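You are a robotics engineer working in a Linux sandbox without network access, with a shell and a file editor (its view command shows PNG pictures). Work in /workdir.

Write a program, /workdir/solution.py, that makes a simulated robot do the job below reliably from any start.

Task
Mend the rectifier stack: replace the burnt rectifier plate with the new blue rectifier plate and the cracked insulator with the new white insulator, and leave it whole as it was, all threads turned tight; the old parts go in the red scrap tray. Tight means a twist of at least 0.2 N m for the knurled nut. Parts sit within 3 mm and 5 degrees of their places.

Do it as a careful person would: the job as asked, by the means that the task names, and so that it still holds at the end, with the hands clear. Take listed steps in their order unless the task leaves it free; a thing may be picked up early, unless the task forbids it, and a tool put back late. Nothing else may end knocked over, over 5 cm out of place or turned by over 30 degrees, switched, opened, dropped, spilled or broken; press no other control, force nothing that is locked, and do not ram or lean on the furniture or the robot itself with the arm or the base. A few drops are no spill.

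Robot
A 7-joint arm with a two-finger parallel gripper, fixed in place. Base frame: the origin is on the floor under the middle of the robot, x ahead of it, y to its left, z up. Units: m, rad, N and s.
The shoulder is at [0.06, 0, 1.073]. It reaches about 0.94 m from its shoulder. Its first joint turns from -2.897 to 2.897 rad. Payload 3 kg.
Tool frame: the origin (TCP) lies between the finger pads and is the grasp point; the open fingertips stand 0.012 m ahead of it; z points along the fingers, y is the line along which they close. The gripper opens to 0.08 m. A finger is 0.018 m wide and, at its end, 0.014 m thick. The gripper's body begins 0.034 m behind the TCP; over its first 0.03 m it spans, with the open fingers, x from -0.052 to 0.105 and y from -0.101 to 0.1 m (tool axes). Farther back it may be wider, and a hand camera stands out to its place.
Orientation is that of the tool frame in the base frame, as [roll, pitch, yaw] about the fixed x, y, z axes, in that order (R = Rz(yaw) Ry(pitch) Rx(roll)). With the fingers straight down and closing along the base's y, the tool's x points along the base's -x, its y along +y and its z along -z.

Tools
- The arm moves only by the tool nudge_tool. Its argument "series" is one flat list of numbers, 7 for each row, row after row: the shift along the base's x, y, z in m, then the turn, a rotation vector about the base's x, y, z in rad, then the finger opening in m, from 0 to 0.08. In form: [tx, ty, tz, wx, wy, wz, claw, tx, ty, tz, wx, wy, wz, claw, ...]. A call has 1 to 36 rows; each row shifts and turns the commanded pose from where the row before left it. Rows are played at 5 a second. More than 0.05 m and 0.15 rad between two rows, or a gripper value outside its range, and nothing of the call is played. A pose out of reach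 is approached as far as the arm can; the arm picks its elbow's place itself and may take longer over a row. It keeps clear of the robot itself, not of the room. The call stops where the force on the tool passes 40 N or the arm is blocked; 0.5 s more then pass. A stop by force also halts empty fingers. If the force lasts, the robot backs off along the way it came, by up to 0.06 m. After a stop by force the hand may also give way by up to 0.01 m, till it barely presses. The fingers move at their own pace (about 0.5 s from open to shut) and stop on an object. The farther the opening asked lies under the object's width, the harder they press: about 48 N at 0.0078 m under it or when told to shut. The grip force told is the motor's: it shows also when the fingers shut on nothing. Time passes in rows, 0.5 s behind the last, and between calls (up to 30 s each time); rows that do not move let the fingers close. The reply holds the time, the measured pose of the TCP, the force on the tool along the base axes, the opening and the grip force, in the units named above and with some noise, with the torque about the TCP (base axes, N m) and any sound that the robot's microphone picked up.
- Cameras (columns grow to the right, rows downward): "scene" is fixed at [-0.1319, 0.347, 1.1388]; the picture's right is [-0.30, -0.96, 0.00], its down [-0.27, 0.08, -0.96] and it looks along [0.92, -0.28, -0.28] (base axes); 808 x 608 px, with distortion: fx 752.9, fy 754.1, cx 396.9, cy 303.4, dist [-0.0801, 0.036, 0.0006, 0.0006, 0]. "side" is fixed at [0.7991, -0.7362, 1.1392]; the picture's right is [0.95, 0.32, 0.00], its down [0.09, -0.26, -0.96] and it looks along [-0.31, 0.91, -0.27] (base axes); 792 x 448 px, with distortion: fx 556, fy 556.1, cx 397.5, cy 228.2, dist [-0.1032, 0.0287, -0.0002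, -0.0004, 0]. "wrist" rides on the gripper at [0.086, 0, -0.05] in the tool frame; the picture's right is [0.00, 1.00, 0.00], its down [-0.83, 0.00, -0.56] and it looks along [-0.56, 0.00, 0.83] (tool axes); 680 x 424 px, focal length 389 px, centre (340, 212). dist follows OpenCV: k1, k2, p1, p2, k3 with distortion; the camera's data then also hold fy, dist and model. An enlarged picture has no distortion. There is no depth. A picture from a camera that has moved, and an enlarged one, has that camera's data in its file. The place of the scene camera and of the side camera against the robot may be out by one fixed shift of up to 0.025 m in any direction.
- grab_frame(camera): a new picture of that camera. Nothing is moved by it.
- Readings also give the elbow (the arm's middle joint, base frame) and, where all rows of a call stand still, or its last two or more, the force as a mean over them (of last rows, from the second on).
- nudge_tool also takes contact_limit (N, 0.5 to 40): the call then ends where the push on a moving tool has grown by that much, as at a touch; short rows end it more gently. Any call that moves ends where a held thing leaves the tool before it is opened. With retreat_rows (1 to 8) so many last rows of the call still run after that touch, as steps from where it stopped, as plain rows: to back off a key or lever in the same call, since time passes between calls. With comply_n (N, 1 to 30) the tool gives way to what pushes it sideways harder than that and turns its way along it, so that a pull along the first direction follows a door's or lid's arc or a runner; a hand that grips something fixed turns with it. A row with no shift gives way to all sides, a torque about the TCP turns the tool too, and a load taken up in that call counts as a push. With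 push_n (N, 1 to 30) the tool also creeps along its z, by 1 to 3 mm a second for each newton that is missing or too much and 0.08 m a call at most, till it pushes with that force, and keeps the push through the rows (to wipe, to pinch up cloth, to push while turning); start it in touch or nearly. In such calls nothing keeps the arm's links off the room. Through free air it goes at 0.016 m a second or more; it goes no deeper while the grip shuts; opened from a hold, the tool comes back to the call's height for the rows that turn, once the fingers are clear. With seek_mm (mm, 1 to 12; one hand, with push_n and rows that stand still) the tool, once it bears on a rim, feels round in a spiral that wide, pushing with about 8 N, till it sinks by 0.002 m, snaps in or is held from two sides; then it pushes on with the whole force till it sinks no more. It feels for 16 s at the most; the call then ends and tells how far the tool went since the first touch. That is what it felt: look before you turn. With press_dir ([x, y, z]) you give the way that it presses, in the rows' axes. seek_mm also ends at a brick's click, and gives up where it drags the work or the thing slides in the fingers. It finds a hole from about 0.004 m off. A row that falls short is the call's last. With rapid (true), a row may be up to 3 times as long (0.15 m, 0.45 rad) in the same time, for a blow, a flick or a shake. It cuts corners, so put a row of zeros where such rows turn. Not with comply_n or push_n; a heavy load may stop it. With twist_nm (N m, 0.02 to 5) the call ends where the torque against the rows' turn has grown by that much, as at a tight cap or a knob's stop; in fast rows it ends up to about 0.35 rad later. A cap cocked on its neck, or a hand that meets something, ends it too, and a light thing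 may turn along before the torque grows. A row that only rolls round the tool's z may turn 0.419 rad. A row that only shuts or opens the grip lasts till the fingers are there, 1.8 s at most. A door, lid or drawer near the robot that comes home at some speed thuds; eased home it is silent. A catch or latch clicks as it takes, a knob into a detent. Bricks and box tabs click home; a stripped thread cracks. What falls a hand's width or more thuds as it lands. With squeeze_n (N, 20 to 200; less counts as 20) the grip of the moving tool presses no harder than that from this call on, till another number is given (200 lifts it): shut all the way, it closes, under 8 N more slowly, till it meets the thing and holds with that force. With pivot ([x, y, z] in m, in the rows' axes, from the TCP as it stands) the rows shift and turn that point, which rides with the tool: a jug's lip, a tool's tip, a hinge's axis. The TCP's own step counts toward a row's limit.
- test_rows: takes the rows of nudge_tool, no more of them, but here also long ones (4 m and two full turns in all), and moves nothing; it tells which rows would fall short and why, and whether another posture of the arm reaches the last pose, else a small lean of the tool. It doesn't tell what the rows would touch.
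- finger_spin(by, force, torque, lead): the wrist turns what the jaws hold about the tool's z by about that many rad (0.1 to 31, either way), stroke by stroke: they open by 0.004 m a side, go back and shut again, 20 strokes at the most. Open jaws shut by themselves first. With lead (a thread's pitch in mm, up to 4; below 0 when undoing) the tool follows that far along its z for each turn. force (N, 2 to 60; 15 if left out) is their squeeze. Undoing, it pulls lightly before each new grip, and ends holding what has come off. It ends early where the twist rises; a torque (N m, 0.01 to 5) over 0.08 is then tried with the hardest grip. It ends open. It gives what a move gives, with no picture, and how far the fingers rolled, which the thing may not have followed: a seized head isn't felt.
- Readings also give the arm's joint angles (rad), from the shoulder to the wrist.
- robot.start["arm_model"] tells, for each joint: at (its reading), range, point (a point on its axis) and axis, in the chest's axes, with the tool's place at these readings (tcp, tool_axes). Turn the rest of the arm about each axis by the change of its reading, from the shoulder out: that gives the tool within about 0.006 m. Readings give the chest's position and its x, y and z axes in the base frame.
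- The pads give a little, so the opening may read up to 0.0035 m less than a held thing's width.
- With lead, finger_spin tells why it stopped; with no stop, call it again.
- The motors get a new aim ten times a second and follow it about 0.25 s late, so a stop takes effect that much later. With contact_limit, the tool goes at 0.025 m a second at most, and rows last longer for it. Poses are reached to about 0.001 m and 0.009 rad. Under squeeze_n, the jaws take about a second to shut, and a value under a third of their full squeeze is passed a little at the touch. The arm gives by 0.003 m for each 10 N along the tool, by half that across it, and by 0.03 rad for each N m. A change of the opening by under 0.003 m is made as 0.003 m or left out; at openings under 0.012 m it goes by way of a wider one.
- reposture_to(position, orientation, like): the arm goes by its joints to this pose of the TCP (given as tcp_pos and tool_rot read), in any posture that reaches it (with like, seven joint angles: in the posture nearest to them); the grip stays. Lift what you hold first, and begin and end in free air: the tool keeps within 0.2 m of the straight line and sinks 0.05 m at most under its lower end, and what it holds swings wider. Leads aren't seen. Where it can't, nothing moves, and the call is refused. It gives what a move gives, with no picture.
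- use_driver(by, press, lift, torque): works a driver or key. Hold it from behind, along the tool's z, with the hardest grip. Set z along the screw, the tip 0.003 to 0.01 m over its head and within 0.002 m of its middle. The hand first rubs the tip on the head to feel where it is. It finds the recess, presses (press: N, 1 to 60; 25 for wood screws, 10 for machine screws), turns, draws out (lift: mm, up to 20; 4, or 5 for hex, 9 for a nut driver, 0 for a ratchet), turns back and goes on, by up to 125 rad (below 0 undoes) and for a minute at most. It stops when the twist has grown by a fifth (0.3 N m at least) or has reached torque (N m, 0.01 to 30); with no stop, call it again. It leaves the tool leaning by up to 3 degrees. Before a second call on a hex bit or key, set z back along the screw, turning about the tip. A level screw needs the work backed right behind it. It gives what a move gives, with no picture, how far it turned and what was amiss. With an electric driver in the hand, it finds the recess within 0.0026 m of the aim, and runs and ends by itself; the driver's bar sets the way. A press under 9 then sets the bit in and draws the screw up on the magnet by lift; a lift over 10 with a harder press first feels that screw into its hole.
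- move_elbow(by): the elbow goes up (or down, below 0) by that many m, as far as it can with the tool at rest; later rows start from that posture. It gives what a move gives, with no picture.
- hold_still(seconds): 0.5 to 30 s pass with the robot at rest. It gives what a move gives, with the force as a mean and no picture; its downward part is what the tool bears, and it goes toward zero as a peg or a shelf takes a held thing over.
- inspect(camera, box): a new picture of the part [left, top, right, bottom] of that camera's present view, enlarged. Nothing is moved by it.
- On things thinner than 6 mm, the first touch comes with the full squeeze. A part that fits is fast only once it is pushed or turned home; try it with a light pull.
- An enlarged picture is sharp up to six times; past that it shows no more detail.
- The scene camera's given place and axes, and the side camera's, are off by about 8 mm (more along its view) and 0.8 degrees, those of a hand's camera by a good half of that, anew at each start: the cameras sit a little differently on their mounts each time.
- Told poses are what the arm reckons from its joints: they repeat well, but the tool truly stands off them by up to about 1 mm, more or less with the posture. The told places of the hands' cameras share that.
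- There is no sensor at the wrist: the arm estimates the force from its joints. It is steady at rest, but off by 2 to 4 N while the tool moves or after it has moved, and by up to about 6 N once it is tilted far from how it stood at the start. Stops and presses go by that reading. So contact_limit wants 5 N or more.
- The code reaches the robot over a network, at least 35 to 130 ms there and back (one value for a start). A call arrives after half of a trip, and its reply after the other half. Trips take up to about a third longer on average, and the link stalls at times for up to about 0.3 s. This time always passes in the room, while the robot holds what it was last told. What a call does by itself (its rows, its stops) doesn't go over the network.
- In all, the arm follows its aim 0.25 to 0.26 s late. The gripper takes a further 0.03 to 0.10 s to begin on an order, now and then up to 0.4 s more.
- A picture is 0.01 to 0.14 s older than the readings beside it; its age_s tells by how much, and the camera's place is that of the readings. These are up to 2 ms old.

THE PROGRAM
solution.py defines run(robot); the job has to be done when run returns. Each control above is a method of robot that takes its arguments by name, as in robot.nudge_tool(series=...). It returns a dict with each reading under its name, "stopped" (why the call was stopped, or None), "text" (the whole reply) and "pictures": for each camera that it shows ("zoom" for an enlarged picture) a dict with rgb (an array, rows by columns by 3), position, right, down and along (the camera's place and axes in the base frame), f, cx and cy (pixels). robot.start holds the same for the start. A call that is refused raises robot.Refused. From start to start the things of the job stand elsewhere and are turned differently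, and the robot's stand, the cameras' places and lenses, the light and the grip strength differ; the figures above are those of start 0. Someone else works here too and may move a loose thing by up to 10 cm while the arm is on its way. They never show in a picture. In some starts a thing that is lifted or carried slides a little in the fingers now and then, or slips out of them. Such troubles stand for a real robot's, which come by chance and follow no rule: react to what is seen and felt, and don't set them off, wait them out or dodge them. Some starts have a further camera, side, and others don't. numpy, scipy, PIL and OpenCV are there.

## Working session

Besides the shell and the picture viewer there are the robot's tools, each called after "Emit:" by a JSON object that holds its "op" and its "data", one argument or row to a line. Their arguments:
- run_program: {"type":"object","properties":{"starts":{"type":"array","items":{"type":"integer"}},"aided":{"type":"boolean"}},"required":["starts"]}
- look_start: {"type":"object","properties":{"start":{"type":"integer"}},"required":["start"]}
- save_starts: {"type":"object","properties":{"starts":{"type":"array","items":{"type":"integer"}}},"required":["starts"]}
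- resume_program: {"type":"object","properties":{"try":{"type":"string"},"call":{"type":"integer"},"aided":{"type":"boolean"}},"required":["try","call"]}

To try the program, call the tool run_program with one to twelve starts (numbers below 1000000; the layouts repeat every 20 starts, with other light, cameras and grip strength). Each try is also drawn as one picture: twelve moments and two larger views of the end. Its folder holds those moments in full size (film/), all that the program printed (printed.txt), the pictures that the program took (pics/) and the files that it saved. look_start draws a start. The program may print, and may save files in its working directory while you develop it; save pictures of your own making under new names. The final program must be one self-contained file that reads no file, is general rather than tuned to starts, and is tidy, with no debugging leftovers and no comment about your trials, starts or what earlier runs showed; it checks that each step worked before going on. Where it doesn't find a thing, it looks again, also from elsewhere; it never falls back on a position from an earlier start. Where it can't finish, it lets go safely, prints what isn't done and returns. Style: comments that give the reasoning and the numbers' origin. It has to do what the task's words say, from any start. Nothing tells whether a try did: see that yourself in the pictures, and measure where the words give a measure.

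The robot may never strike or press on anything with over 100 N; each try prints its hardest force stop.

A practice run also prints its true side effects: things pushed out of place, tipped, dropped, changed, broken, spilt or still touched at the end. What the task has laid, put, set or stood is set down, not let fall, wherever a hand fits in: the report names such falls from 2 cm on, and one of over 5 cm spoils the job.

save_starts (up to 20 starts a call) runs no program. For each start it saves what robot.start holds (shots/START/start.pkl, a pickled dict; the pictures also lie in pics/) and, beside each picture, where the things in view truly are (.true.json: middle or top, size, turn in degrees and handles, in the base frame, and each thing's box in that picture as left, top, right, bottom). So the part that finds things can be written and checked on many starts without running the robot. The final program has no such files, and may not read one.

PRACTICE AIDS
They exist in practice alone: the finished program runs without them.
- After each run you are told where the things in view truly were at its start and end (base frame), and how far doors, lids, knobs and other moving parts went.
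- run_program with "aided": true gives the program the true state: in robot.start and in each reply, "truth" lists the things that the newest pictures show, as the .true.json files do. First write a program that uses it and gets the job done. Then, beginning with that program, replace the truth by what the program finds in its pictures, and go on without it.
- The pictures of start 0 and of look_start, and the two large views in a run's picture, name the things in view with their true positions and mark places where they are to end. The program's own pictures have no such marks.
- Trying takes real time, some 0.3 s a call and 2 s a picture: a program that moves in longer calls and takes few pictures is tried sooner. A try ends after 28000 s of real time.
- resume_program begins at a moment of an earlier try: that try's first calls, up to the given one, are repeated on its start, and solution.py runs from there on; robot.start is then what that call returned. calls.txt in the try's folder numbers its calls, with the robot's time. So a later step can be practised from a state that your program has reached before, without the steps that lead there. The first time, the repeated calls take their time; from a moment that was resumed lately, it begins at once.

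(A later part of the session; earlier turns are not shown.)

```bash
        return np.arctan2(pos[..., 1] - self.shoulder[1], pos[..., 0] - self.shoulder[0])

    def mid_yaw(self, pos):
        """The hand's yaw there with the last joint in the middle of its range."""
        return self.bearing(pos) - self.mid_roll

    def unwound(self, yaw, pos):
        return self.mid_yaw(pos) + wrap(yaw - self.mid_yaw(pos))

    def spans(self, pos, rot):
        """Whether the arm is long enough. By its model the sixth joint lies 0.207 m behind the TCP
        and 0.088 m beside the tool's axis, and gets 0.719 m from the shoulder; 7 mm are kept spare."""
        local = (self.shoulder - pos) @ rot.as_matrix()
        return np.hypot(apart(local, 0) - 0.088, local[..., 2] + 0.207) < 0.712

    def reaches(self, pos, yaw, lean):
        return self.spans(pos, hand(yaw, lean)) & (abs(wrap(yaw - self.mid_yaw(pos))) < SWING)

    def within_reach(self, pos, yaw, lean=0.0):
        """pos, or the nearest place towards the shoulder that the arm gets to."""
        line = np.linspace(pos, at_height(self.shoulder, pos[2]), 200)
        return line[self.spans(line, hand(yaw, lean)).argmax()]

    def play(self, steps, **options):
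        """Plays rows of shift and turn; tells whether they ran to their end."""
        for first in range(0, len(steps), 36):
            series = [float(x) for step in steps[first:first + 36] for x in (*step, self.claw)]
            self.reading = self.robot.nudge_tool(series=series, **options)
            stopped = self.reading["stopped"] or ""
            if self.held_width and ("left the tool" in stopped or self.reading["grip_width"] < self.held_width - 4 * MM):
                self.held_width = None
                raise Mishap("it slipped out of the fingers")
            if stopped:
                return False
        return True

    def shift(self, by, step=0.04, **options):
        count = int(np.linalg.norm(by) / step) + 1
        return self.play([(*(by / count), 0, 0, 0)] * count, **options)

    def go(self, pos, yaw, lean=0.0):
        """A straight move through free air, turning the way round that the last joint allows."""
        start, end = np.array([self.yaw, self.lean]), np.array([self.unwound(yaw, pos), lean])
        count = int(max(np.linalg.norm(pos - self.pos) / 0.04, np.linalg.norm(end - start) / 0.12,
                        (hand(*start) * self.rot.inv()).magnitude() / 0.02)) + 1
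        rots = [hand(*attitude) for attitude in np.linspace(start, end, count + 1)]
        askew = (self.rot.inv() * rots[0]).as_rotvec() / count
        steps = [(*((pos - self.pos) / count), *((b * a.inv()).as_rotvec() + a.apply(askew)))
                 for a, b in zip(rots, rots[1:])]
        if not self.play(steps) or np.linalg.norm(pos - self.pos) > 0.01:
            raise Mishap("the arm did not get where it was sent")

    def roll(self, angle, rise=0.0, step=0.4, **options):
        """Turns the upright hand about its own axis, anticlockwise as seen from above."""
        count = int(np.ceil(abs(angle) / step))
        return self.play([(0, 0, rise / count, 0, 0, angle / count)] * count, **options)

    def centre(self, over, tolerance):
        """Friction leaves the arm up to a millimetre off its aim; this steps the error away."""
        for _ in range(6):
            if apart(over, self.pos) < tolerance:
                break
            self.shift(0.8 * at_height(over - self.pos, 0))

    def feel_to(self, z, over=None, step=1.5 * MM, stage=1.0):
        """Goes up or down to height z; tells whether it got there without meeting anything.

        With over, it steers back above that point after each stage of the way. A stop only counts
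        as a touch when it comes twice at one height, since the force reading is noisy."""
        way = np.sign(z - self.pos[2])
        stopped_at = np.inf
        for _ in range(25):
            left = way * (z - self.pos[2])
            if left < 0.5 * MM:
                return True
            aside = np.zeros(3) if over is None else 0.8 * (over - self.pos)
            if not self.shift(at_height(aside, way * min(left, stage)), step, contact_limit=TOUCH):
                if abs(self.pos[2] - stopped_at) < 0.6 * MM:
                    break
                stopped_at, step = self.pos[2], min(step, 1.5 * MM)
        return False

    def open(self, width):
        self.claw, self.held_width = min(width, 0.08), None
        self.play([np.zeros(6)])

    def grip(self, width, squeeze=40):
        """Asks for just enough under the width to get the squeeze, so that fingers which have lost
        their part do not shut on the stud. The pads give, so the reading may be 3.5 mm short."""
        self.claw = width - 8 * MM
        self.play([np.zeros(6)], squeeze_n=squeeze)
        if not width - 4 * MM < self.reading["grip_width"] < width + 1.5 * MM:
            raise Mishap("the fingers did not close on it properly")
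        self.held_width = self.reading["grip_width"]


class HandCamera:
    def __init__(self, robot, arm):
        self.robot, self.arm = robot, arm
        self.mount = np.zeros(6)
        self.first = robot.start["pictures"]["wrist"], arm.pos, arm.rot

    def look(self):
        return View(self.robot.grab_frame(camera="wrist")["pictures"]["wrist"], self.mount)

    def zoom(self, point, radius):
        """An enlarged picture of what lies within radius of the point."""
        picture, pos, rot = self.first
        whole = View(picture, self.mount)
        point = pos + (rot * self.arm.rot.inv()).apply(point - self.arm.pos)  # as seen from the first pose
        share = 2 * radius * whole.focal[1] / abs((point - whole.place) @ whole.axes[:, 2]) / whole.size[1]
        half = whole.size / 2 * np.clip(share, 1 / 6, 1)
        middle = np.clip(whole.project(point), half, whole.size - half)
        box = [round(x) for x in (*(middle - half), *(middle + half))]
        return View(self.robot.inspect(camera="wrist", box=box)["pictures"]["zoom"], self.mount)


E
cat > d_job.py <<'E'
# ------------------------------------------------------------------------------------------------
# What is where
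# ------------------------------------------------------------------------------------------------

class Bench:
    """Looks at the bench and keeps what it has seen."""

    def __init__(self, robot, arm, camera):
        self.robot, self.arm, self.camera = robot, arm, camera
        teal, brass = (-1.0, 0.67), (0.07, -1.0)
        self.nut = Part("knurled nut", NUT, NUT_TOP, brass)
        self.cracked = Part("cracked insulator", INSULATOR, 111.3 * MM, (-0.04, 0.14))
        self.lug = Part("red terminal lug", SPACER, 103.3 * MM, brass)
        self.plate = Part("upper blue plate", BLUE_PLATE, PLATE_TOPS[2], teal)
        self.spacer = Part("copper spacer", SPACER, 86.3 * MM, (0.45, -0.5))
        self.burnt = Part("burnt plate", BURNT_PLATE, PLATE_TOPS[1], (-0.1, 0.4))
        self.new_plate = Part("new blue plate", BLUE_PLATE, self.burnt.seat, teal, stacked=False)
        self.white = Part("white insulator", INSULATOR, self.cracked.seat, (-0.22, 0.42), stacked=False)
        self.parts = [self.nut, self.cracked, self.lug, self.plate, self.spacer, self.burnt,
                      self.new_plate, self.white]
        self.stud = None  # where the stud's axis meets the bench top
        self.yaw = None  # the direction from the unit's front to its back
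        self.lug_turn = None  # the lug's yaw against the unit's, as it was found
        self.leaflet = None  # a point on it and its normal
        self.tray = None  # its middle and yaw
        self.wood = None  # the bench top's hue
        self.overview = None  # the newest picture of the whole place

    @property
    def clear(self):
        """The TCP's height at which the longest held part, the nut, passes 1 cm over the stud."""
        return self.stud[2] + STUD_TOP + 0.027

    def travel(self, pos, yaw, lean=0.0):
        """Goes to a pose at or above the clear height, rising straight up first."""
        if self.arm.pos[2] < self.clear - 3 * MM:
            self.arm.shift(UP * (self.clear - self.arm.pos[2]))
        self.arm.go(self.arm.within_reach(pos, yaw, lean), yaw, lean)

    def look_down_on(self, point, yaw):
        """A picture centred on point from shoulder height, which is above all on the bench. The
        camera is 0.086 m behind and 0.05 m above the TCP and looks 0.68 m ahead for each m down."""
        height = self.arm.shoulder[2]
        pos = at_height(point + heading(yaw) * (0.086 - 0.68 * (height + 0.05 - point[2])), height)
        if self.stud is None:
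            self.arm.go(self.arm.within_reach(pos, yaw), yaw)
        else:
            self.travel(pos, yaw)
        return self.camera.look()

    # ---- The first survey

    def glimpses(self):
        """Wide pictures that may show the stack: the fixed cameras', then a sweep of the hand's."""
        for name in self.robot.start["pictures"]:
            if name != "wrist":
                yield View(self.robot.grab_frame(camera=name)["pictures"][name])
        for bearing in (0.0, 0.8, -0.8):
            self.arm.go(self.arm.shoulder + 0.45 * heading(bearing), bearing)
            yield self.camera.look()

    def survey(self):
        for glimpse in self.glimpses():
            try:
                views = self.measure_stack(glimpse)
                break
            except Mishap as mishap:
                print(f"Looking for the stack again: {mishap}.")
        else:
            raise Unfinished("the rectifier stack was not found")
        # The bench top is what most of the ground round the unit shows.
        ground = level_grid(self.stud - 0.08 * heading(self.yaw), 0.13, 5 * MM)
        self.wood = np.median(np.vstack([v.sample(v.tints, ground)[v.shows(ground)] for v in views[:2]]), 0)[:2]
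        dbg("wood", self.wood)  #DBG
        self.locate_tray()
        for part in (self.new_plate, self.white):
            self.search(part)

    def measure_stack(self, glimpse):
        """Closes in on the stack from a wide picture, calibrates the hand camera on the way and
        measures the unit. Returns the hand's wide views."""
        guess, likeness = spot_stack(glimpse)
        dbg("glimpse", guess, likeness)  #DBG
        if likeness < 0.4:
            raise Mishap("nothing in the picture looks like it")
        line = glimpse.place, guess
        views, pixels = [], []
        for turn in (-0.2, 0.8):
            view = self.look_down_on(guess, self.arm.bearing(guess) + turn)
            guess, likeness = spot_stack(view, line)
            dbg("spot", guess, likeness)  #DBG
            if likeness < 0.4:
                raise Mishap("the hand camera does not show it")
            views.append(view)
            pixels.append(view.project(guess))

        def nut_by_sketch():
            plate, miss = meet([v.place for v in views[:2]], [v.rays(p) for v, p in zip(views, pixels)])
            dbg("sketch", plate, miss)  #DBG
            if miss > 0.015:
                raise Mishap("two pictures show it in different places")
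            return plate + UP * (NUT_TOP - PLATE_TOPS[-1])

        # Turning the hand shows the mount's sideways error, leaning it the error along the fingers.
        top, close_ups = nut_by_sketch(), []
        for turn, lean in ((2.0, 0.3), (1.2, 0.0), (0.4, -0.35), (-0.5, 0.0)):
            yaw = self.arm.bearing(top) + turn
            pos = top + 0.085 * UP + 0.13 * lean * heading(yaw)
            self.arm.go(self.arm.within_reach(pos, yaw, lean), yaw, lean)
            views.append(self.camera.look())
            close_ups.append(self.camera.zoom(top - 0.015 * UP, 0.05))
        self.camera.mount, features = calibrate([view.picture for view in views])
        views, close_ups = ([View(v.picture, self.camera.mount) for v in some] for some in (views, close_ups))

        top = nut_by_sketch()
        for reach in (0.012, 0.004):
            fits = [fit_level(view, NUT, top, reach) for view in close_ups]
            top, miss = meet([v.place for v in close_ups], [p - v.place for v, (p, _) in zip(close_ups, fits)])
            dbg("nut", top, miss * 1e3, [f[1] for f in fits])  #DBG
        if miss > 1.5 * MM or np.median([match for _, match in fits]) < SEEN:
            raise Mishap("the nut does not show clearly")
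        self.stud = top - NUT_TOP * UP
        self.yaw, match = fit_yaw(views, (UNIT_BASE, TRANSFORMER), self.stud)
        dbg("unit yaw", np.degrees(self.yaw), match)  #DBG
        self.lug.yaw, match = fit_yaw(close_ups, (LUG_SLEEVE, LUG_NECK), self.stud + self.lug.seat * UP)
        dbg("lug yaw", np.degrees(self.lug.yaw), match)  #DBG
        self.lug_turn = wrap(self.lug.yaw - self.yaw)
        # The leaflet's drawings give most of the features that lie above the bench.
        self.leaflet = find_slope(features[(features[:, 2] > self.stud[2] + 0.01) & (apart(features, top) < 0.35)])
        dbg("leaflet", self.leaflet and (facing(self.yaw) @ self.leaflet[1], (self.stud - self.leaflet[0]) @ self.leaflet[1]))  #DBG
        return views

    # ---- Finding things again

    def vantages(self):
        """Pictures of the place round the unit: from its front, then from further and further aside."""
        for right, back, turn in ((0, -0.05, 0), (-0.15, -0.03, 0.3), (0.15, -0.03, -0.3), (-0.1, -0.2, 0),
                                  (0.15, -0.2, 0), (-0.05, 0.03, -1.2), (0.05, 0.03, 1.2)):
            view = self.look_down_on(self.stud + [right, back, 0] @ facing(self.yaw), self.yaw + turn)
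            if not (right or turn):
                self.overview = view
            yield view

    def locate_tray(self):
        for view in self.vantages():
            tray = find_tray(view, self.stud, self.wood)
            if tray:
                self.tray = tray
                dbg("tray at", self.tray[0], np.degrees(self.tray[1]))  #DBG
                return
        raise Unfinished("the red scrap tray was not found")

    def visit_stack(self):
        """Measures the stud's place anew, since the unit stands loose, and returns the close-up.
        From 2 cm beyond the stud and 4.5 cm above it, the camera sees it past any held part."""
        for wide in (False, True, True):
            if wide:
                view = self.look_down_on(self.stud, self.yaw)
                plate, _ = max((fit_level(view, BURNT_PLATE, self.stud + z * UP, 0.12) for z in PLATE_TOPS),
                               key=lambda found: found[1])
            else:
                plate = self.stud
            tip = at_height(plate, self.stud[2] + STUD_TOP)
            self.travel(tip + 0.02 * heading(self.yaw) + 0.045 * UP, self.yaw)
            view = self.camera.zoom(tip - 0.018 * UP, 0.042)
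            axis, match = max((fit_level(view, BURNT_PLATE, at_height(tip, self.stud[2] + z), 0.015)
                               for z in PLATE_TOPS), key=lambda found: found[1])
            dbg("stack plate", (axis - self.stud) * 1e3, match)  #DBG
            if match > SEEN:
                tip, match = fit_level(view, STUD_END, at_height(axis, tip[2]))
                dbg("stack tip", (tip - self.stud) * 1e3, match)  #DBG
                self.stud = at_height(tip if match > SEEN and not self.nut.stacked else axis, self.stud[2])
                return view
        raise Unfinished("the stack is no longer to be seen")

    def on_stud(self, part, view):
        """The part's top if the close-up shows it on the stud, at its seat or higher, else None.
        The camera looks at a slant, so with the axis known the picture gives the height."""
        aside = np.arange(-0.6, 0.7, 0.3)[:, None] * MM * facing(self.yaw)[0]
        heights = np.arange(part.seat - 2 * MM, STUD_TOP + part.shape.height + MM, 0.25 * MM)
        top, _ = max((best_outline(view, part.shape, self.stud + z * UP + aside) for z in heights),
                     key=lambda found: found[1])
        top, match = fit_level(view, part.shape, top)
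        dbg("on stud", part.name, (top - self.stud - part.seat * UP) * 1e3, match, self.hue(view, part.shape, top))  #DBG
        part.stacked = match > SEEN
        if part.stacked and part is self.lug:
            part.yaw, match = fit_yaw([view], (LUG_SLEEVE, LUG_NECK), top)
            dbg("lug yaw", np.degrees(part.yaw), match)  #DBG
        return top if part.stacked else None

    def hue(self, view, shape, top):
        """The colour of a part's top, 3 mm inside its rim, against that of the bench."""
        ring = top + (shape.radius - 3 * MM) * heading(np.linspace(0, 2 * np.pi, 48))
        return np.median(view.sample(view.tints, ring[None])[0], 0)[:2] - self.wood

    def confirm(self, part, guess):
        """Whether a close-up from where the hand is shows the part lying near guess; notes its place."""
        view = self.camera.zoom(guess, 0.045)
        guess = view.slide_to(guess, self.ground(guess) + part.shape.height)
        top, match = fit_level(view, part.shape, guess, 0.02)
        dbg("confirm", part.name, top, (top - guess) * 1e3, match, self.hue(view, part.shape, top))  #DBG
        if match < SEEN or not self.may_be(part, view, top):
            return False
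        part.top = top
        if part is self.lug:
            part.yaw, match = fit_yaw([view], (LUG_SLEEVE, LUG_NECK), top)
            dbg("lug yaw", np.degrees(part.yaw), match)  #DBG
        return True

    def may_be(self, part, view, top):
        """Whether a ring there has the part's colour and is neither another part nor a drawing."""
        taken = any(apart(other.top, top) < 0.012 for other in self.loose(but=part))
        drawn = self.leaflet and (top - self.leaflet[0]) @ self.leaflet[1] < 0
        return not (taken or drawn) and np.linalg.norm(self.hue(view, part.shape, top) - part.hue) < 0.55

    def search(self, part):
        part.top = None
        for view in self.vantages():
            rings = find_rings(view, part.shape, self.stud + part.shape.height * UP, 0.35)
            for guess in [ring for ring in rings[:40] if self.may_be(part, view, ring)][:3]:
                if self.confirm(part, guess):
                    return
        raise Unfinished(f"the {part.name} was not found")

    # ---- Room for the hand

    def loose(self, but=None):
        return [part for part in self.parts if part.top is not None and part is not but]

    def ground(self, point):
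        """The height of what a part at that place lies on."""
        supports = [(self.stud, self.yaw, box) for box in (UNIT_BASE, TRANSFORMER, COIL)] + [(*self.tray, TRAY_FLOOR)]
        return self.stud[2] + max([box[4] for origin, yaw, box in supports
                                   if beside(box, facing(yaw) @ (point - origin)) < 0], default=0.0)

    def obstacles(self, part):
        """What the hand must keep off while it handles the part: origin, yaw and boxes of each."""
        yield self.stud, self.yaw, [UNIT_BASE, TRANSFORMER, COIL] + ([] if part.stacked else [PLATES, STUD])
        yield *self.tray, TRAY_WALLS
        for other in self.loose(but=part):
            r = other.shape.radius
            if other is self.lug:
                yield other.top, other.yaw, [(-r, r, LUG_SLEEVE[2], r, 0)]
            else:
                yield other.top, self.tray[1], [(-r, r, -r / 2, r / 2, 0), (-r / 2, r / 2, -r, r, 0),
                                                (-0.8 * r, 0.8 * r, -0.8 * r, 0.8 * r, 0)]

    def room(self, points, part):
        """The least distance from each set of points to the things on the bench."""
        gaps = np.full(points.shape[:-1], np.inf)
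        if self.leaflet:
            gaps = (points - self.leaflet[0]) @ self.leaflet[1]
        for origin, yaw, boxes in self.obstacles(part):
            local = (points - origin) @ facing(yaw).T
            for box in boxes:
                gaps = np.minimum(gaps, np.maximum(beside(box, local), local[..., 2] - box[4]))
        return gaps.min(-1)

    def bare(self, view, spots, radius):
        """For each spot, whether the picture shows nothing but bench top within radius of it."""
        disc = level_grid(np.zeros(3), radius, 4 * MM)
        points = spots[:, None] + disc[apart(disc, 0) <= radius]
        wooden = np.linalg.norm(view.sample(view.tints, points)[..., :2] - self.wood, axis=-1) < 0.25
        return (wooden & view.shows(points)).mean(1) > 0.98


# ------------------------------------------------------------------------------------------------
# The job
# ------------------------------------------------------------------------------------------------

# The burnt plate's disc lies 47 mm under the stud's end, more than the fingers are long. Leaning by
# 35 degrees takes the palm past the stud.
DEEP_LEAN = 0.61
STROKE = 4.8  # rad that the nut is turned in one grip


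def grip_offset(shape, yaw, lean):
    """From the top of a part to the TCP that grips it. The fingers' middle line passes through the
    part's axis 2 mm under its top, and their lowest corner stays 1 mm above its foot."""
    depth = min(shape.height - MM, 12 * MM) - 2 * MM
    beyond = (depth - 5.5 * MM * abs(np.sin(lean))) / np.cos(lean)  # a fingertip is 11 mm wide
    return hand(yaw, lean).apply(UP) * (beyond - FINGERTIP) - 2 * MM * UP


class Job:
    def __init__(self, robot):
        self.arm = Arm(robot)
        self.camera = HandCamera(robot, self.arm)
        self.bench = bench = Bench(robot, self.arm, self.camera)
        self.lean = 0.0  # of the hand, when the part in it is level
        self.moves = [(bench.nut, self.park), (bench.cracked, self.scrap), (bench.lug, self.park),
                      (bench.plate, self.park), (bench.spacer, self.park), (bench.burnt, self.scrap)]
        self.moves += [(part, self.stack) for part in (bench.new_plate, bench.spacer, bench.plate, bench.lug,
                                                       bench.white, bench.nut)]

    def mend(self):
        if self.bench.stud is None:  #DBG
            self.bench.survey()  #DEDENT
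        while self.moves:
            checkpoint(self)  #DBG
            self.move(*self.moves[0])
            self.moves.pop(0)

    def move(self, part, put):
        for _ in range(8):
            try:
                self.pick(part, put)
                put(part)
                return
            except Mishap as mishap:
                print(f"Trying the {part.name} again: {mishap}.")
                self.free_hand(part)
        raise Unfinished(f"the {part.name} could not be put in its place")

    def free_hand(self, part):
        """After a mishap: a part that is still held is set down, and the hand rises."""
        if self.arm.held_width and not part.stacked:
            try:
                self.park(part)
            except Mishap as mishap:
                print(f"While setting the {part.name} down: {mishap}.")
        self.let_go(part)

    def let_go(self, part):
        self.arm.open(max(2 * part.shape.radius, self.arm.reading["grip_width"]) + 6 * MM)
        if self.arm.pos[2] < self.bench.clear:
            self.arm.feel_to(self.bench.clear, step=5 * MM) if part.stacked else self.arm.shift(UP * (self.bench.clear - self.arm.pos[2]), 0.02)

    # ---- Taking a part

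    def find(self, part):
        """The part's top: where it was last seen, else on the stud, else anywhere round the unit."""
        bench = self.bench
        if part.top is not None:
            bench.travel(at_height(part.top, bench.clear), self.grip_yaw(part, part.top, 0.0))
            if bench.confirm(part, part.top):
                return part.top
        else:
            top = bench.on_stud(part, bench.visit_stack())
            if part.stacked:
                return top
        bench.search(part)
        return part.top

    def grip_yaw(self, part, top, lean):
        """The yaw with the most room for the hand (12 mm are plenty), and near the usual one. The
        fingers stay clear of the lug's tab while it points within 0.55 rad of the camera."""
        usual, span = (part.yaw, 0.55) if part is self.bench.lug else (self.bench.yaw, np.pi)
        points = hand_points(2 * part.shape.radius + 12 * MM)
        options = []
        for turn in np.linspace(-span, span, 73):
            yaw = usual + turn
            pos = top + grip_offset(part.shape, yaw, lean)
            if self.arm.reaches(pos, yaw, lean):
                room = self.bench.room(pos + hand(yaw, lean).apply(points), part)
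                options.append((min(room, 12 * MM) - MM * abs(turn), yaw))
        if not options:
            raise Unfinished(f"the {part.name} is out of reach")
        dbg("grip yaw", part.name, max(options)[0] * 1e3, wrap(max(options)[1] - usual))  #DBG
        return max(options)[1]

    def pick(self, part, put):
        arm, bench = self.arm, self.bench
        self.lean = 0.0
        if put == self.scrap:
            bench.locate_tray()
            self.lean = self.scrap_lean(part)
        top = self.find(part)
        if part.stacked and top[2] + grip_offset(part.shape, 0, 0)[2] + PALM < bench.stud[2] + STUD_TOP - 2 * MM:
            self.lean = DEEP_LEAN
        yaw = self.grip_yaw(part, top, self.lean)
        offset = grip_offset(part.shape, yaw, self.lean)
        arm.claw = 2 * part.shape.radius + 12 * MM
        bench.travel(at_height(top + offset, bench.clear + (0.01 if part.stacked else 0)), yaw, self.lean)
        if not part.stacked:
            # A last look from close by, in case it was moved while the arm was on its way.
            arm.go(top + offset + 0.045 * UP, yaw, self.lean)
            if not bench.confirm(part, top) or apart(part.top, top) > 4 * MM:
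                raise Mishap("it is no longer where it was")
            top = part.top
            arm.go(top + offset + 0.015 * UP, yaw, self.lean)
        pos = top + offset
        arm.feel_to(pos[2] + 4 * MM, over=pos, step=4 * MM)
        arm.feel_to(pos[2], over=pos)
        if arm.pos[2] > pos[2] + 2.5 * MM:
            raise Mishap("something is in the fingers' way")
        arm.centre(pos, 0.6 * MM)
        if part is bench.nut and part.stacked:
            self.unscrew(pos)
        else:
            arm.grip(2 * part.shape.radius)
        part.top = None
        if part.stacked and not arm.feel_to(bench.clear, step=5 * MM):
            raise Mishap("it jams on the stud")
        part.stacked = False

    def in_hand(self, part):
        """Measures how the part lies in the fingers. Returns its top in the tool's axes, and notes
        the lean that makes it level and, for the lug, its yaw."""
        arm = self.arm
        guess = arm.pos - grip_offset(part.shape, arm.yaw, self.lean)
        view = self.camera.zoom(guess, 0.036 if part is self.bench.lug else 0.024)
        top, tilt, match = fit_held(view, part.shape, guess, arm.rot.apply([0, 1, 0]))
        dbg("in hand", part.name, facing(arm.yaw) @ (top - guess) * 1e3, "tilt", np.degrees(tilt), match)  #DBG
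        if match < SEEN or np.linalg.norm(top - guess) > 4 * MM or abs(tilt) > 0.1:
            raise Mishap("it has shifted in the fingers")
        if abs(tilt) > 0.025:  # less is within what the picture can tell
            self.lean = arm.lean - tilt
        if part is self.bench.lug:
            part.yaw, match = fit_yaw([view], (LUG_SLEEVE, LUG_NECK), top)
            dbg("lug yaw in hand", np.degrees(wrap(part.yaw - arm.yaw)), match)  #DBG
        return arm.rot.inv().apply(top - arm.pos)

    # ---- Laying a part aside

    def set_down(self, part, top, yaw):
        """Lowers the held part until it bears, lets go and looks whether it lies there."""
        arm = self.arm
        pos = top + grip_offset(part.shape, yaw, self.lean)
        arm.go(pos + 0.035 * UP, yaw, self.lean)  # still above the tray's rim and any loose part
        if arm.feel_to(pos[2] + 6 * MM, over=pos, step=5 * MM):
            arm.feel_to(pos[2] - 5 * MM)
        if arm.pos[2] > pos[2] + 7 * MM:
            raise Mishap("something is in the way under it")
        part.top = top
        self.let_go(part)
        if not self.bench.confirm(part, top):
            raise Mishap("it does not lie where it was set down")

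    def park(self, part):
        """Sets the part down on bare bench near the unit, with room to take it up again."""
        arm, bench = self.arm, self.bench
        radius = max(part.shape.radius, -LUG_SLEEVE[2] if part is bench.lug else 0) + 0.015
        yaw = arm.yaw if self.lean else bench.yaw
        offset = part.shape.height * UP + grip_offset(part.shape, yaw, self.lean)
        rim = radius * heading(np.linspace(0, 2 * np.pi, 24))
        points = np.vstack([offset + hand(yaw, self.lean).apply(hand_points(2 * part.shape.radius + 12 * MM)), rim, rim / 2])
        for view in itertools.chain([bench.overview], bench.vantages()):
            spots = level_grid(bench.stud, 0.26, 0.01).reshape(-1, 3)
            spots = spots[bench.bare(view, spots, radius + 0.01) & arm.reaches(spots + offset, yaw, self.lean)]
            spots = spots[bench.room(spots[:, None] + points, part) > 0.012]
            if len(spots):
                spot = spots[apart(spots, bench.stud).argmin()]
                dbg("park", part.name, facing(bench.yaw) @ (spot - bench.stud), len(spots))  #DBG
                bench.travel(at_height(spot + offset, bench.clear), yaw, self.lean)
                if bench.bare(self.camera.look(), spot[None], radius)[0]:
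                    return self.set_down(part, spot + part.shape.height * UP, yaw)
        raise Unfinished(f"there is no free place for the {part.name}")

    def tray_place(self, part, lean, keep_free=None):
        """The place in the tray with the most room round the part and the hand (7 mm are plenty):
        that room, the part's top and the hand's yaw. keep_free are points wanted for a later part."""
        arm, bench = self.arm, self.bench
        middle, tray_yaw = bench.tray
        spots = level_grid(np.zeros(3), TRAY_FLOOR[3], 6 * MM).reshape(-1, 3)
        spots = spots[beside(TRAY_FLOOR, spots) < -part.shape.radius - 5 * MM]
        spots = middle + spots @ facing(tray_yaw) + (TRAY_FLOOR[4] + part.shape.height) * UP
        rim = part.shape.radius * heading(np.linspace(0, 2 * np.pi, 24))
        carried = replace(part, stacked=False)
        best = -np.inf, None, None
        for yaw in bench.yaw + np.radians(sorted(range(-180, 180, 15), key=abs)):
            offset = grip_offset(part.shape, yaw, lean)
            tops = spots[arm.reaches(spots + offset, yaw, lean)]
            if len(tops):
                points = np.vstack([offset + hand(yaw, lean).apply(hand_points(2 * part.shape.radius + 6 * MM)), rim, rim / 2])
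                room = bench.room(tops[:, None] + points, carried)
                if keep_free is not None:
                    room = np.minimum(room, apart(tops[:, None], keep_free).min(1) - part.shape.radius - 3 * MM)
                if min(room.max(), 7 * MM) > best[0]:
                    best = min(room.max(), 7 * MM), tops[room.argmax()], yaw
        dbg("tray place", part.name, lean, best[0] * 1e3, best[1] is not None and (facing(bench.yaw) @ (best[1] - middle) * 1e3, wrap(best[2] - bench.yaw)))  #DBG
        return best

    def wanted_later(self, part):
        """What the burnt plate and the fingers round it will cover in the tray, if it is still to come."""
        burnt = self.bench.burnt
        if part is burnt or not burnt.stacked:
            return None
        _, top, yaw = self.tray_place(burnt, DEEP_LEAN)
        if top is None:
            return None
        grid = level_grid(np.zeros(3), 0.05, 4 * MM).reshape(-1, 3)
        return top + grid[(apart(grid, 0) < burnt.shape.radius) | (abs(grid[:, 1]) < 0.013)] @ facing(yaw)

    def scrap_lean(self, part):
        """The least lean that leaves good room in the tray; a leaning hand reaches further."""
        keep_free = self.wanted_later(part)
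        return max((0.0, DEEP_LEAN / 2, DEEP_LEAN), key=lambda lean: self.tray_place(part, lean, keep_free)[0] - 4 * MM * lean)

    def scrap(self, part):
        bench = self.bench
        room, top, yaw = self.tray_place(part, self.lean, self.wanted_later(part))
        if room < MM:
            room, top, yaw = self.tray_place(part, self.lean)
        if room < 0:
            raise Mishap("the hand finds no room in the tray")
        bench.travel(at_height(top + grip_offset(part.shape, yaw, self.lean), bench.clear), yaw, self.lean)
        self.camera.look()  #DBG
        self.set_down(part, top, yaw)

    # ---- Building the stack

    def stack(self, part):
        arm, bench = self.arm, self.bench
        view = bench.visit_stack()
        held = self.in_hand(part)
        yaw = bench.yaw
        if part is bench.lug:
            yaw = arm.yaw + wrap(bench.yaw + bench.lug_turn - part.yaw)
        if part is bench.nut:
            yaw = arm.mid_yaw(bench.stud) + STROKE / 2
        # The TCP's place with the part seated, and its heights with the part's foot at the two steps.
        seated = bench.stud + part.seat * UP - hand(yaw, self.lean).apply(held)
        at_tip = seated[2] + STUD_TOP - part.seat + part.shape.height
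        at_sleeve = at_tip - STUD_END.height
        arm.go(at_height(seated, at_tip + 9 * MM), yaw, self.lean)
        arm.feel_to(at_tip + 2 * MM, over=seated, stage=3 * MM)
        if part is bench.nut:
            self.screw_on(seated)
        else:
            self.slide_on(seated, at_sleeve)
        part.stacked = True
        self.let_go(part)
        top = bench.on_stud(part, bench.visit_stack())
        if top is None or top[2] > bench.stud[2] + part.seat + 1.8 * MM:
            raise Mishap("it does not sit in its place")
        if part is bench.lug and abs(wrap(bench.yaw + bench.lug_turn - part.yaw)) > np.radians(2.5):
            raise Mishap("its tab does not point the way it did")

    def slide_on(self, seated, at_sleeve):
        arm = self.arm
        lowest = max(seated[2] - 3 * MM, self.bench.stud[2] + STUD_TOP - PALM + MM)
        arm.feel_to(at_sleeve + 1.5 * MM, over=seated, stage=4 * MM)
        arm.centre(seated, 0.25 * MM)
        if not arm.feel_to(at_sleeve - 4 * MM):
            self.camera.zoom(arm.pos, 0.024)  #DBG
            arm.play([np.zeros(6)] * 3, push_n=6, seek_mm=2)
            if arm.pos[2] > at_sleeve - 1.5 * MM:
                raise Mishap("it does not go onto the stud")
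        if arm.pos[2] > lowest + 7 * MM:
            arm.feel_to(lowest + 6 * MM, step=3 * MM)
        arm.feel_to(lowest)

    # ---- The nut

    def regrip(self, pos, yaw, squeeze=40):
        """Opens, winds the hand back to yaw and grips the nut again with the TCP at pos."""
        arm = self.arm
        arm.open(2 * NUT.radius + 10 * MM)
        arm.roll(yaw - arm.yaw)
        if abs(arm.pos[2] - pos[2]) > 0.7 * MM or apart(arm.rot.apply(UP), 0) > 0.012:
            arm.go(pos, yaw)
        arm.centre(pos, 0.7 * MM)
        arm.grip(2 * NUT.radius, squeeze)

    def thread_holds(self):
        """A light pull on the gripped nut: it only follows by 4 mm when it is off its thread."""
        return not self.arm.feel_to(self.arm.pos[2] + 4 * MM, step=MM)

    def unscrew(self, pos):
        """Turns the nut off, following its rise. It runs on about 6 mm of thread."""
        arm = self.arm
        rise = PITCH * STROKE / (2 * np.pi)
        free = self.bench.stud[2] + NUT_TOP + grip_offset(NUT, 0, 0)[2] + 6 * MM
        for _ in range(14):
            self.regrip(pos, arm.mid_yaw(pos) - STROKE / 2)
            if not arm.roll(STROKE, rise):
                raise Mishap("the hand was stopped while turning it")
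            pos = at_height(pos, min(pos[2] + rise, free + 0.5 * MM))
            if pos[2] > free - 0.6 * MM and not self.thread_holds():
                return
        raise Mishap("it does not come off its thread")

    def screw_on(self, seated):
        arm = self.arm
        rise = PITCH * STROKE / (2 * np.pi)
        arm.centre(seated, 0.25 * MM)
        arm.feel_to(seated[2], step=MM)
        if arm.pos[2] > seated[2] + 9 * MM:
            arm.play([np.zeros(6)] * 3, push_n=6, seek_mm=2)
            if arm.pos[2] > seated[2] + 9 * MM:
                raise Mishap("it does not go onto the stud")
        self.bench.nut.stacked = True
        left = arm.pos[2] - seated[2]
        dbg("nut left", left * 1e3)  #DBG
        home = self.bench.stud + NUT_TOP * UP + grip_offset(NUT, 0, 0)
        arm.roll(-STROKE, -rise - MM)
        for _ in range(14):
            truth(self, "nut", "red t")  #DBG
            left = max(left - rise, 0)
            self.regrip(home + left * UP, arm.mid_yaw(home) + STROKE / 2, squeeze=25)
            if not arm.roll(-STROKE, -rise, step=0.4 if left > 1.6 * MM else 0.14, twist_nm=0.35):
                break
        truth(self, "nut", "red t")  #DBG
        arm.play([np.zeros(6)] * 3)


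def run(robot):
    job = Job(robot)
    try:
        job.mend()
        print("The stack is mended.")
    except (Unfinished, Mishap, robot.Refused) as trouble:
        print(f"Stopped: {trouble}.")
E
sed -i 's/from dataclasses import dataclass/from dataclasses import dataclass, replace/' a_head.py
cat > dbg.py <<'E'


# ---- development only
import time as _time, pickle as _pickle, base64 as _b64, zlib as _zlib, io as _io
_T0 = _time.time()
cv2.setNumThreads(1)
def _f(x):
    if isinstance(x, (float, np.floating)): return ('%.4f' if abs(x) < 1.2 else '%.2f') % x
    if isinstance(x, np.ndarray) and x.ndim == 1: return '[' + ' '.join(('%.4f' if abs(x).max() < 1.2 else '%.2f') % v for v in x) + ']'
    if isinstance(x, (list, tuple, np.ndarray)): return '[' + ' '.join(_f(v) for v in x) + ']'
    return str(x)
def dbg(*a): print('  #', *[_f(x) for x in a], flush=True)
class _Log:
    def __init__(s, robot): s.r = robot; s.n = 0; s.start = robot.start; s.Refused = robot.Refused; s.aided = 'truth' in robot.start
    def __getattr__(s, name):
        def call(**k):
            r = getattr(s.r, name)(**k); s.n += 1
            if 'tcp_pos' in r:
                rows = np.reshape(k.pop('series', np.zeros(7)), (-1, 7)); d = rows.sum(0)
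                extra = [l[:150] for l in r['text'].split('\n') if l.split(':')[0] not in ('t', 'tcp_pos', 'tool_rot', 'force', 'torque', 'grip_width', 'finger_force', 'joint angles', 'elbow', 'chest position', 'chest axes', "joints allow a turn about the tool's z of", 'mean force')]
                extra = ' | '.join(extra).replace('the force on the tool changed by as much as was asked', 'TOUCH').split('; the commanded')[0]
                print('>%d t%.0f/%.0f %dr d(%.1f %.1f %.1f) w%.2f %s-> (%.1f %.1f %.1f) r(%.3f %.3f %.3f) F(%.0f %.0f %.1f) T%.2f g%.1f/%.0f %s' % (
                    s.n, r['t'], _time.time() - _T0, len(rows), *(d[:3] * 1e3), d[5], ''.join('%s=%s ' % (a[:5], b) for a, b in k.items()), *(np.array(r['tcp_pos']) * 1e3),
                    wrap(r['tool_rot'][0] - np.pi), *r['tool_rot'][1:], *r['force'], r['torque'][2], r['grip_width'] * 1e3, r['finger_force'], extra), flush=True)
            else: print('>%d %s' % (s.n, name), flush=True)
            return r
        return call
def truth(job, *names):
    if job.arm.robot.aided:
        T = job.arm.robot.grab_frame(camera='scene')['truth']; T = T['things'] if isinstance(T, dict) else T
        dbg('TRUE', [(t['name'], t.get('centre'), t.get('yaw'), t.get('tilt')) for t in T if any(n in t['name'] for n in names)])
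class _P(_pickle.Pickler):
    def persistent_id(s, o):
        if isinstance(o, _Log): return 'robot'
        for k, v in globals().items():
            if v is o and (isinstance(o, Shape) or (isinstance(o, type) and o.__module__ == __name__)): return k
class _U(_pickle.Unpickler):
    def persistent_load(s, k): return s.robot if k == 'robot' else globals()[k]
class _Stop(Exception): pass
def checkpoint(job):
    n = job.arm.robot.n
    for k in ('tints', 'edges'): job.bench.overview.__dict__.pop(k, None)
    b = _io.BytesIO(); _P(b).dump((job.arm, job.camera, job.bench, [(p, m.__name__) for p, m in job.moves]))
    open('state_%d.pkl' % n, 'wb').write(b.getvalue())
    print('=== call', n, [(p.name, m.__name__) for p, m in job.moves[:1]], flush=True)
    if len(job.moves) <= _LEFT: raise _Stop
_run = run
def run(robot):
    robot = _Log(robot)
    if _STATE:
        u = _U(_io.BytesIO(_zlib.decompress(_b64.b64decode(_STATE)))); u.robot = robot; st = u.load(); robot.n = _CALL
        robot.start = dict(robot.start)
        def init(job, robot):
            job.arm, job.camera, job.bench, moves = st; job.lean = 0.0
            job.moves = [(p, getattr(job, m)) for p, m in moves]
        Job.__init__ = init
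    try: _run(robot)
    except _Stop: print('STOP')
E
cat > ../build.py <<'E'
"""build.py final | dev [left=N] [state=run:call]"""
import sys,base64,zlib,glob,re
src=''.join(open(f).read() for f in sorted(glob.glob('/workdir/src/[a-e]_*.py')))
opt=dict(a.split('=') for a in sys.argv[2:])
if sys.argv[1]=='final':
    out=[]
    for l in src.split('\n'):
        if l.endswith('#DBG'): continue
        if l.endswith('#DEDENT'): l=l[4:-len('  #DEDENT')]
        out.append(l)
    src='\n'.join(out)
else:
    src+=open('/workdir/src/dbg.py').read()
    st,call='',0
    if 'state' in opt:
        run,call=opt['state'].split(':'); st=base64.b64encode(zlib.compress(open(f'/workdir/runs/{run}/state_{call}.pkl','rb').read())).decode()
    src+=f"_LEFT={opt.get('left',-1)}\n_CALL={call}\n_STATE={st!r}\n"
open(opt.get('out','/workdir/solution.py'),'w').write(src)
compile(src,'s','exec'); print(len(src.split('\n')),'lines')
E
cd ..; python build.py dev out=S.py && cat > t8.py <<'E'
from S import *
from io_ import *
import time
run='005_start1'
sc=View(load(f'runs/{run}/pics/000_scene.png'))
t=time.time(); g,l=spot_stack(sc); print(g,l,time.time()-t)
W=[load(f) for f in pics(run,'wrist')[1:8]]
t=time.time(); print(spot_stack(View(W[0]),(sc.place,g)),time.time()-t)
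t=time.time(); m,F=calibrate(W); print(time.time()-t)
V=[View(w,m) for w in W]; Z=[View(load(f),m) for f in pics(run,'zoom')[:4]]
top=np.array([.468,.636,.870])
for reach in (0.012,0.004):
    t=time.time()
    fits=[fit_level(v,NUT,top,reach) for v in Z]
    top,miss=meet([v.place for v in Z],[p-v.place for v,(p,_) in zip(Z,fits)]); print(top,miss,[f[1] for f in fits],time.time()-t)
stud=top-NUT_TOP*UP
t=time.time(); y,mm=fit_yaw(V,(UNIT_BASE,TRANSFORMER),stud); print(np.degrees(y),mm,time.time()-t)
t=time.time(); y2,mm=fit_yaw(Z,(LUG_SLEEVE,LUG_NECK),stud+.1033*UP); print(np.degrees(y2),mm,time.time()-t)
L=find_slope(F[(F[:,2]>stud[2]+.01)&(apart(F,top)<.35)]); print(L,(stud-L[0])@L[1])
ground=level_grid(stud-0.08*heading(y),.13,5*MM); wood=np.median(V[0].sample(V[0].tints,ground)[V[0].shows(ground)],0)[:2]; print(wood)
print(find_tray(V[0],stud,wood))
t=time.time(); print(find_rings(V[0],INSULATOR,stud+.008*UP,.35)[:4]-stud,time.time()-t)
def Vz(n): return View(load(f'runs/{run}/pics/{n:03d}_zoom.png'),m)
for n,sh,p in ((62,NUT,[.465,.6401,.9096]),(81,INSULATOR,[.4654,.6402,.9104]),(101,SPACER,[.4656,.6397,.9103]),(120,BLUE_PLATE,[.4654,.6399,.9096]),(140,SPACER,[.4658,.6401,.9105])):
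    t=time.time(); g=np.array(p)-grip_offset(sh,0,0); r=fit_held(Vz(n),sh,g,np.array([-1.,0,0])); print(n,(r[0]-g)*1e3,np.degrees(r[1]),r[2],time.time()-t)
E
python t8.py
```

```text
1272 lines
[0.4449839  0.64769767 0.8253    ] 0.74116683 6.707294225692749
(array([0.46916035, 0.64669219, 0.8253    ]), np.float32(0.75508815)) 0.251939058303833
  # mount [3.54 1.83 3.73 1.24 -0.03 -6.84] [147 61 66 113 79 61 128 122 163 175 136 108 67 155 117 65 153 100 73 57 141] 0.2979
1.5961706638336182
[0.46426368 0.63911526 0.86703848] 0.00013782345766661419 [np.float64(0.6321758390449507), np.float64(0.6100715227083718), np.float64(0.5708076275257525), np.float64(0.548630516873395)] 0.24193263053894043
[0.46424337 0.63911327 0.86685765] 0.000136053400514041 [np.float64(0.6725067519826059), np.float64(0.6497850219585338), np.float64(0.6872651129014342), np.float64(0.672032372595697)] 0.1213986873626709
90.25 0.41062643265744897 2.2802083492279053
90.25 0.5135870216306665 0.42760539054870605
(array([0.2698233 , 0.72180997, 0.75358497]), array([ 0.01774491, -0.86949484,  0.49362317])) 0.06882500706648893
[ 0.3142741 -0.4435416]
  # tray [0.1680 0.1080]
(array([0.61224337, 0.62311327, 0.74035765]), np.float64(1.5707963267948966))
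[[-0.13351581 -0.09893039  0.008     ]
 [ 0.01528193  0.10536489  0.008     ]
 [ 0.09410452  0.33700678  0.008     ]
 [-0.02493368  0.34424559  0.008     ]] 0.28443360328674316
62 [-0.16049878 -2.04449176 -3.89581393] -0.19130894478402272 0.7094554901363606 0.21414518356323242
81 [-0.73071468 -0.0156073   0.09818277] -0.09296398353878595 0.5830270800677084 0.2790532112121582
101 [-0.45540745  0.35579915  1.37589405] 0.47188663269658304 0.6945953390199051 0.23248004913330078
120 [ 0.01149345 -0.6696227   0.67501447] 0.5151099470062116 0.6391361469078821 0.36301255226135254
140 [-0.38649058 -0.055559    0.16561429] -0.3989220824215787 0.7065889216637724 0.26807188987731934
```

```bash
cd /workdir; python build.py dev; wc -l src/*
```

```text
1272 lines
  147 src/a_head.py
  290 src/b_vision.py
  169 src/c_arm.py
  604 src/d_job.py
   58 src/dbg.py
 1268 total
```

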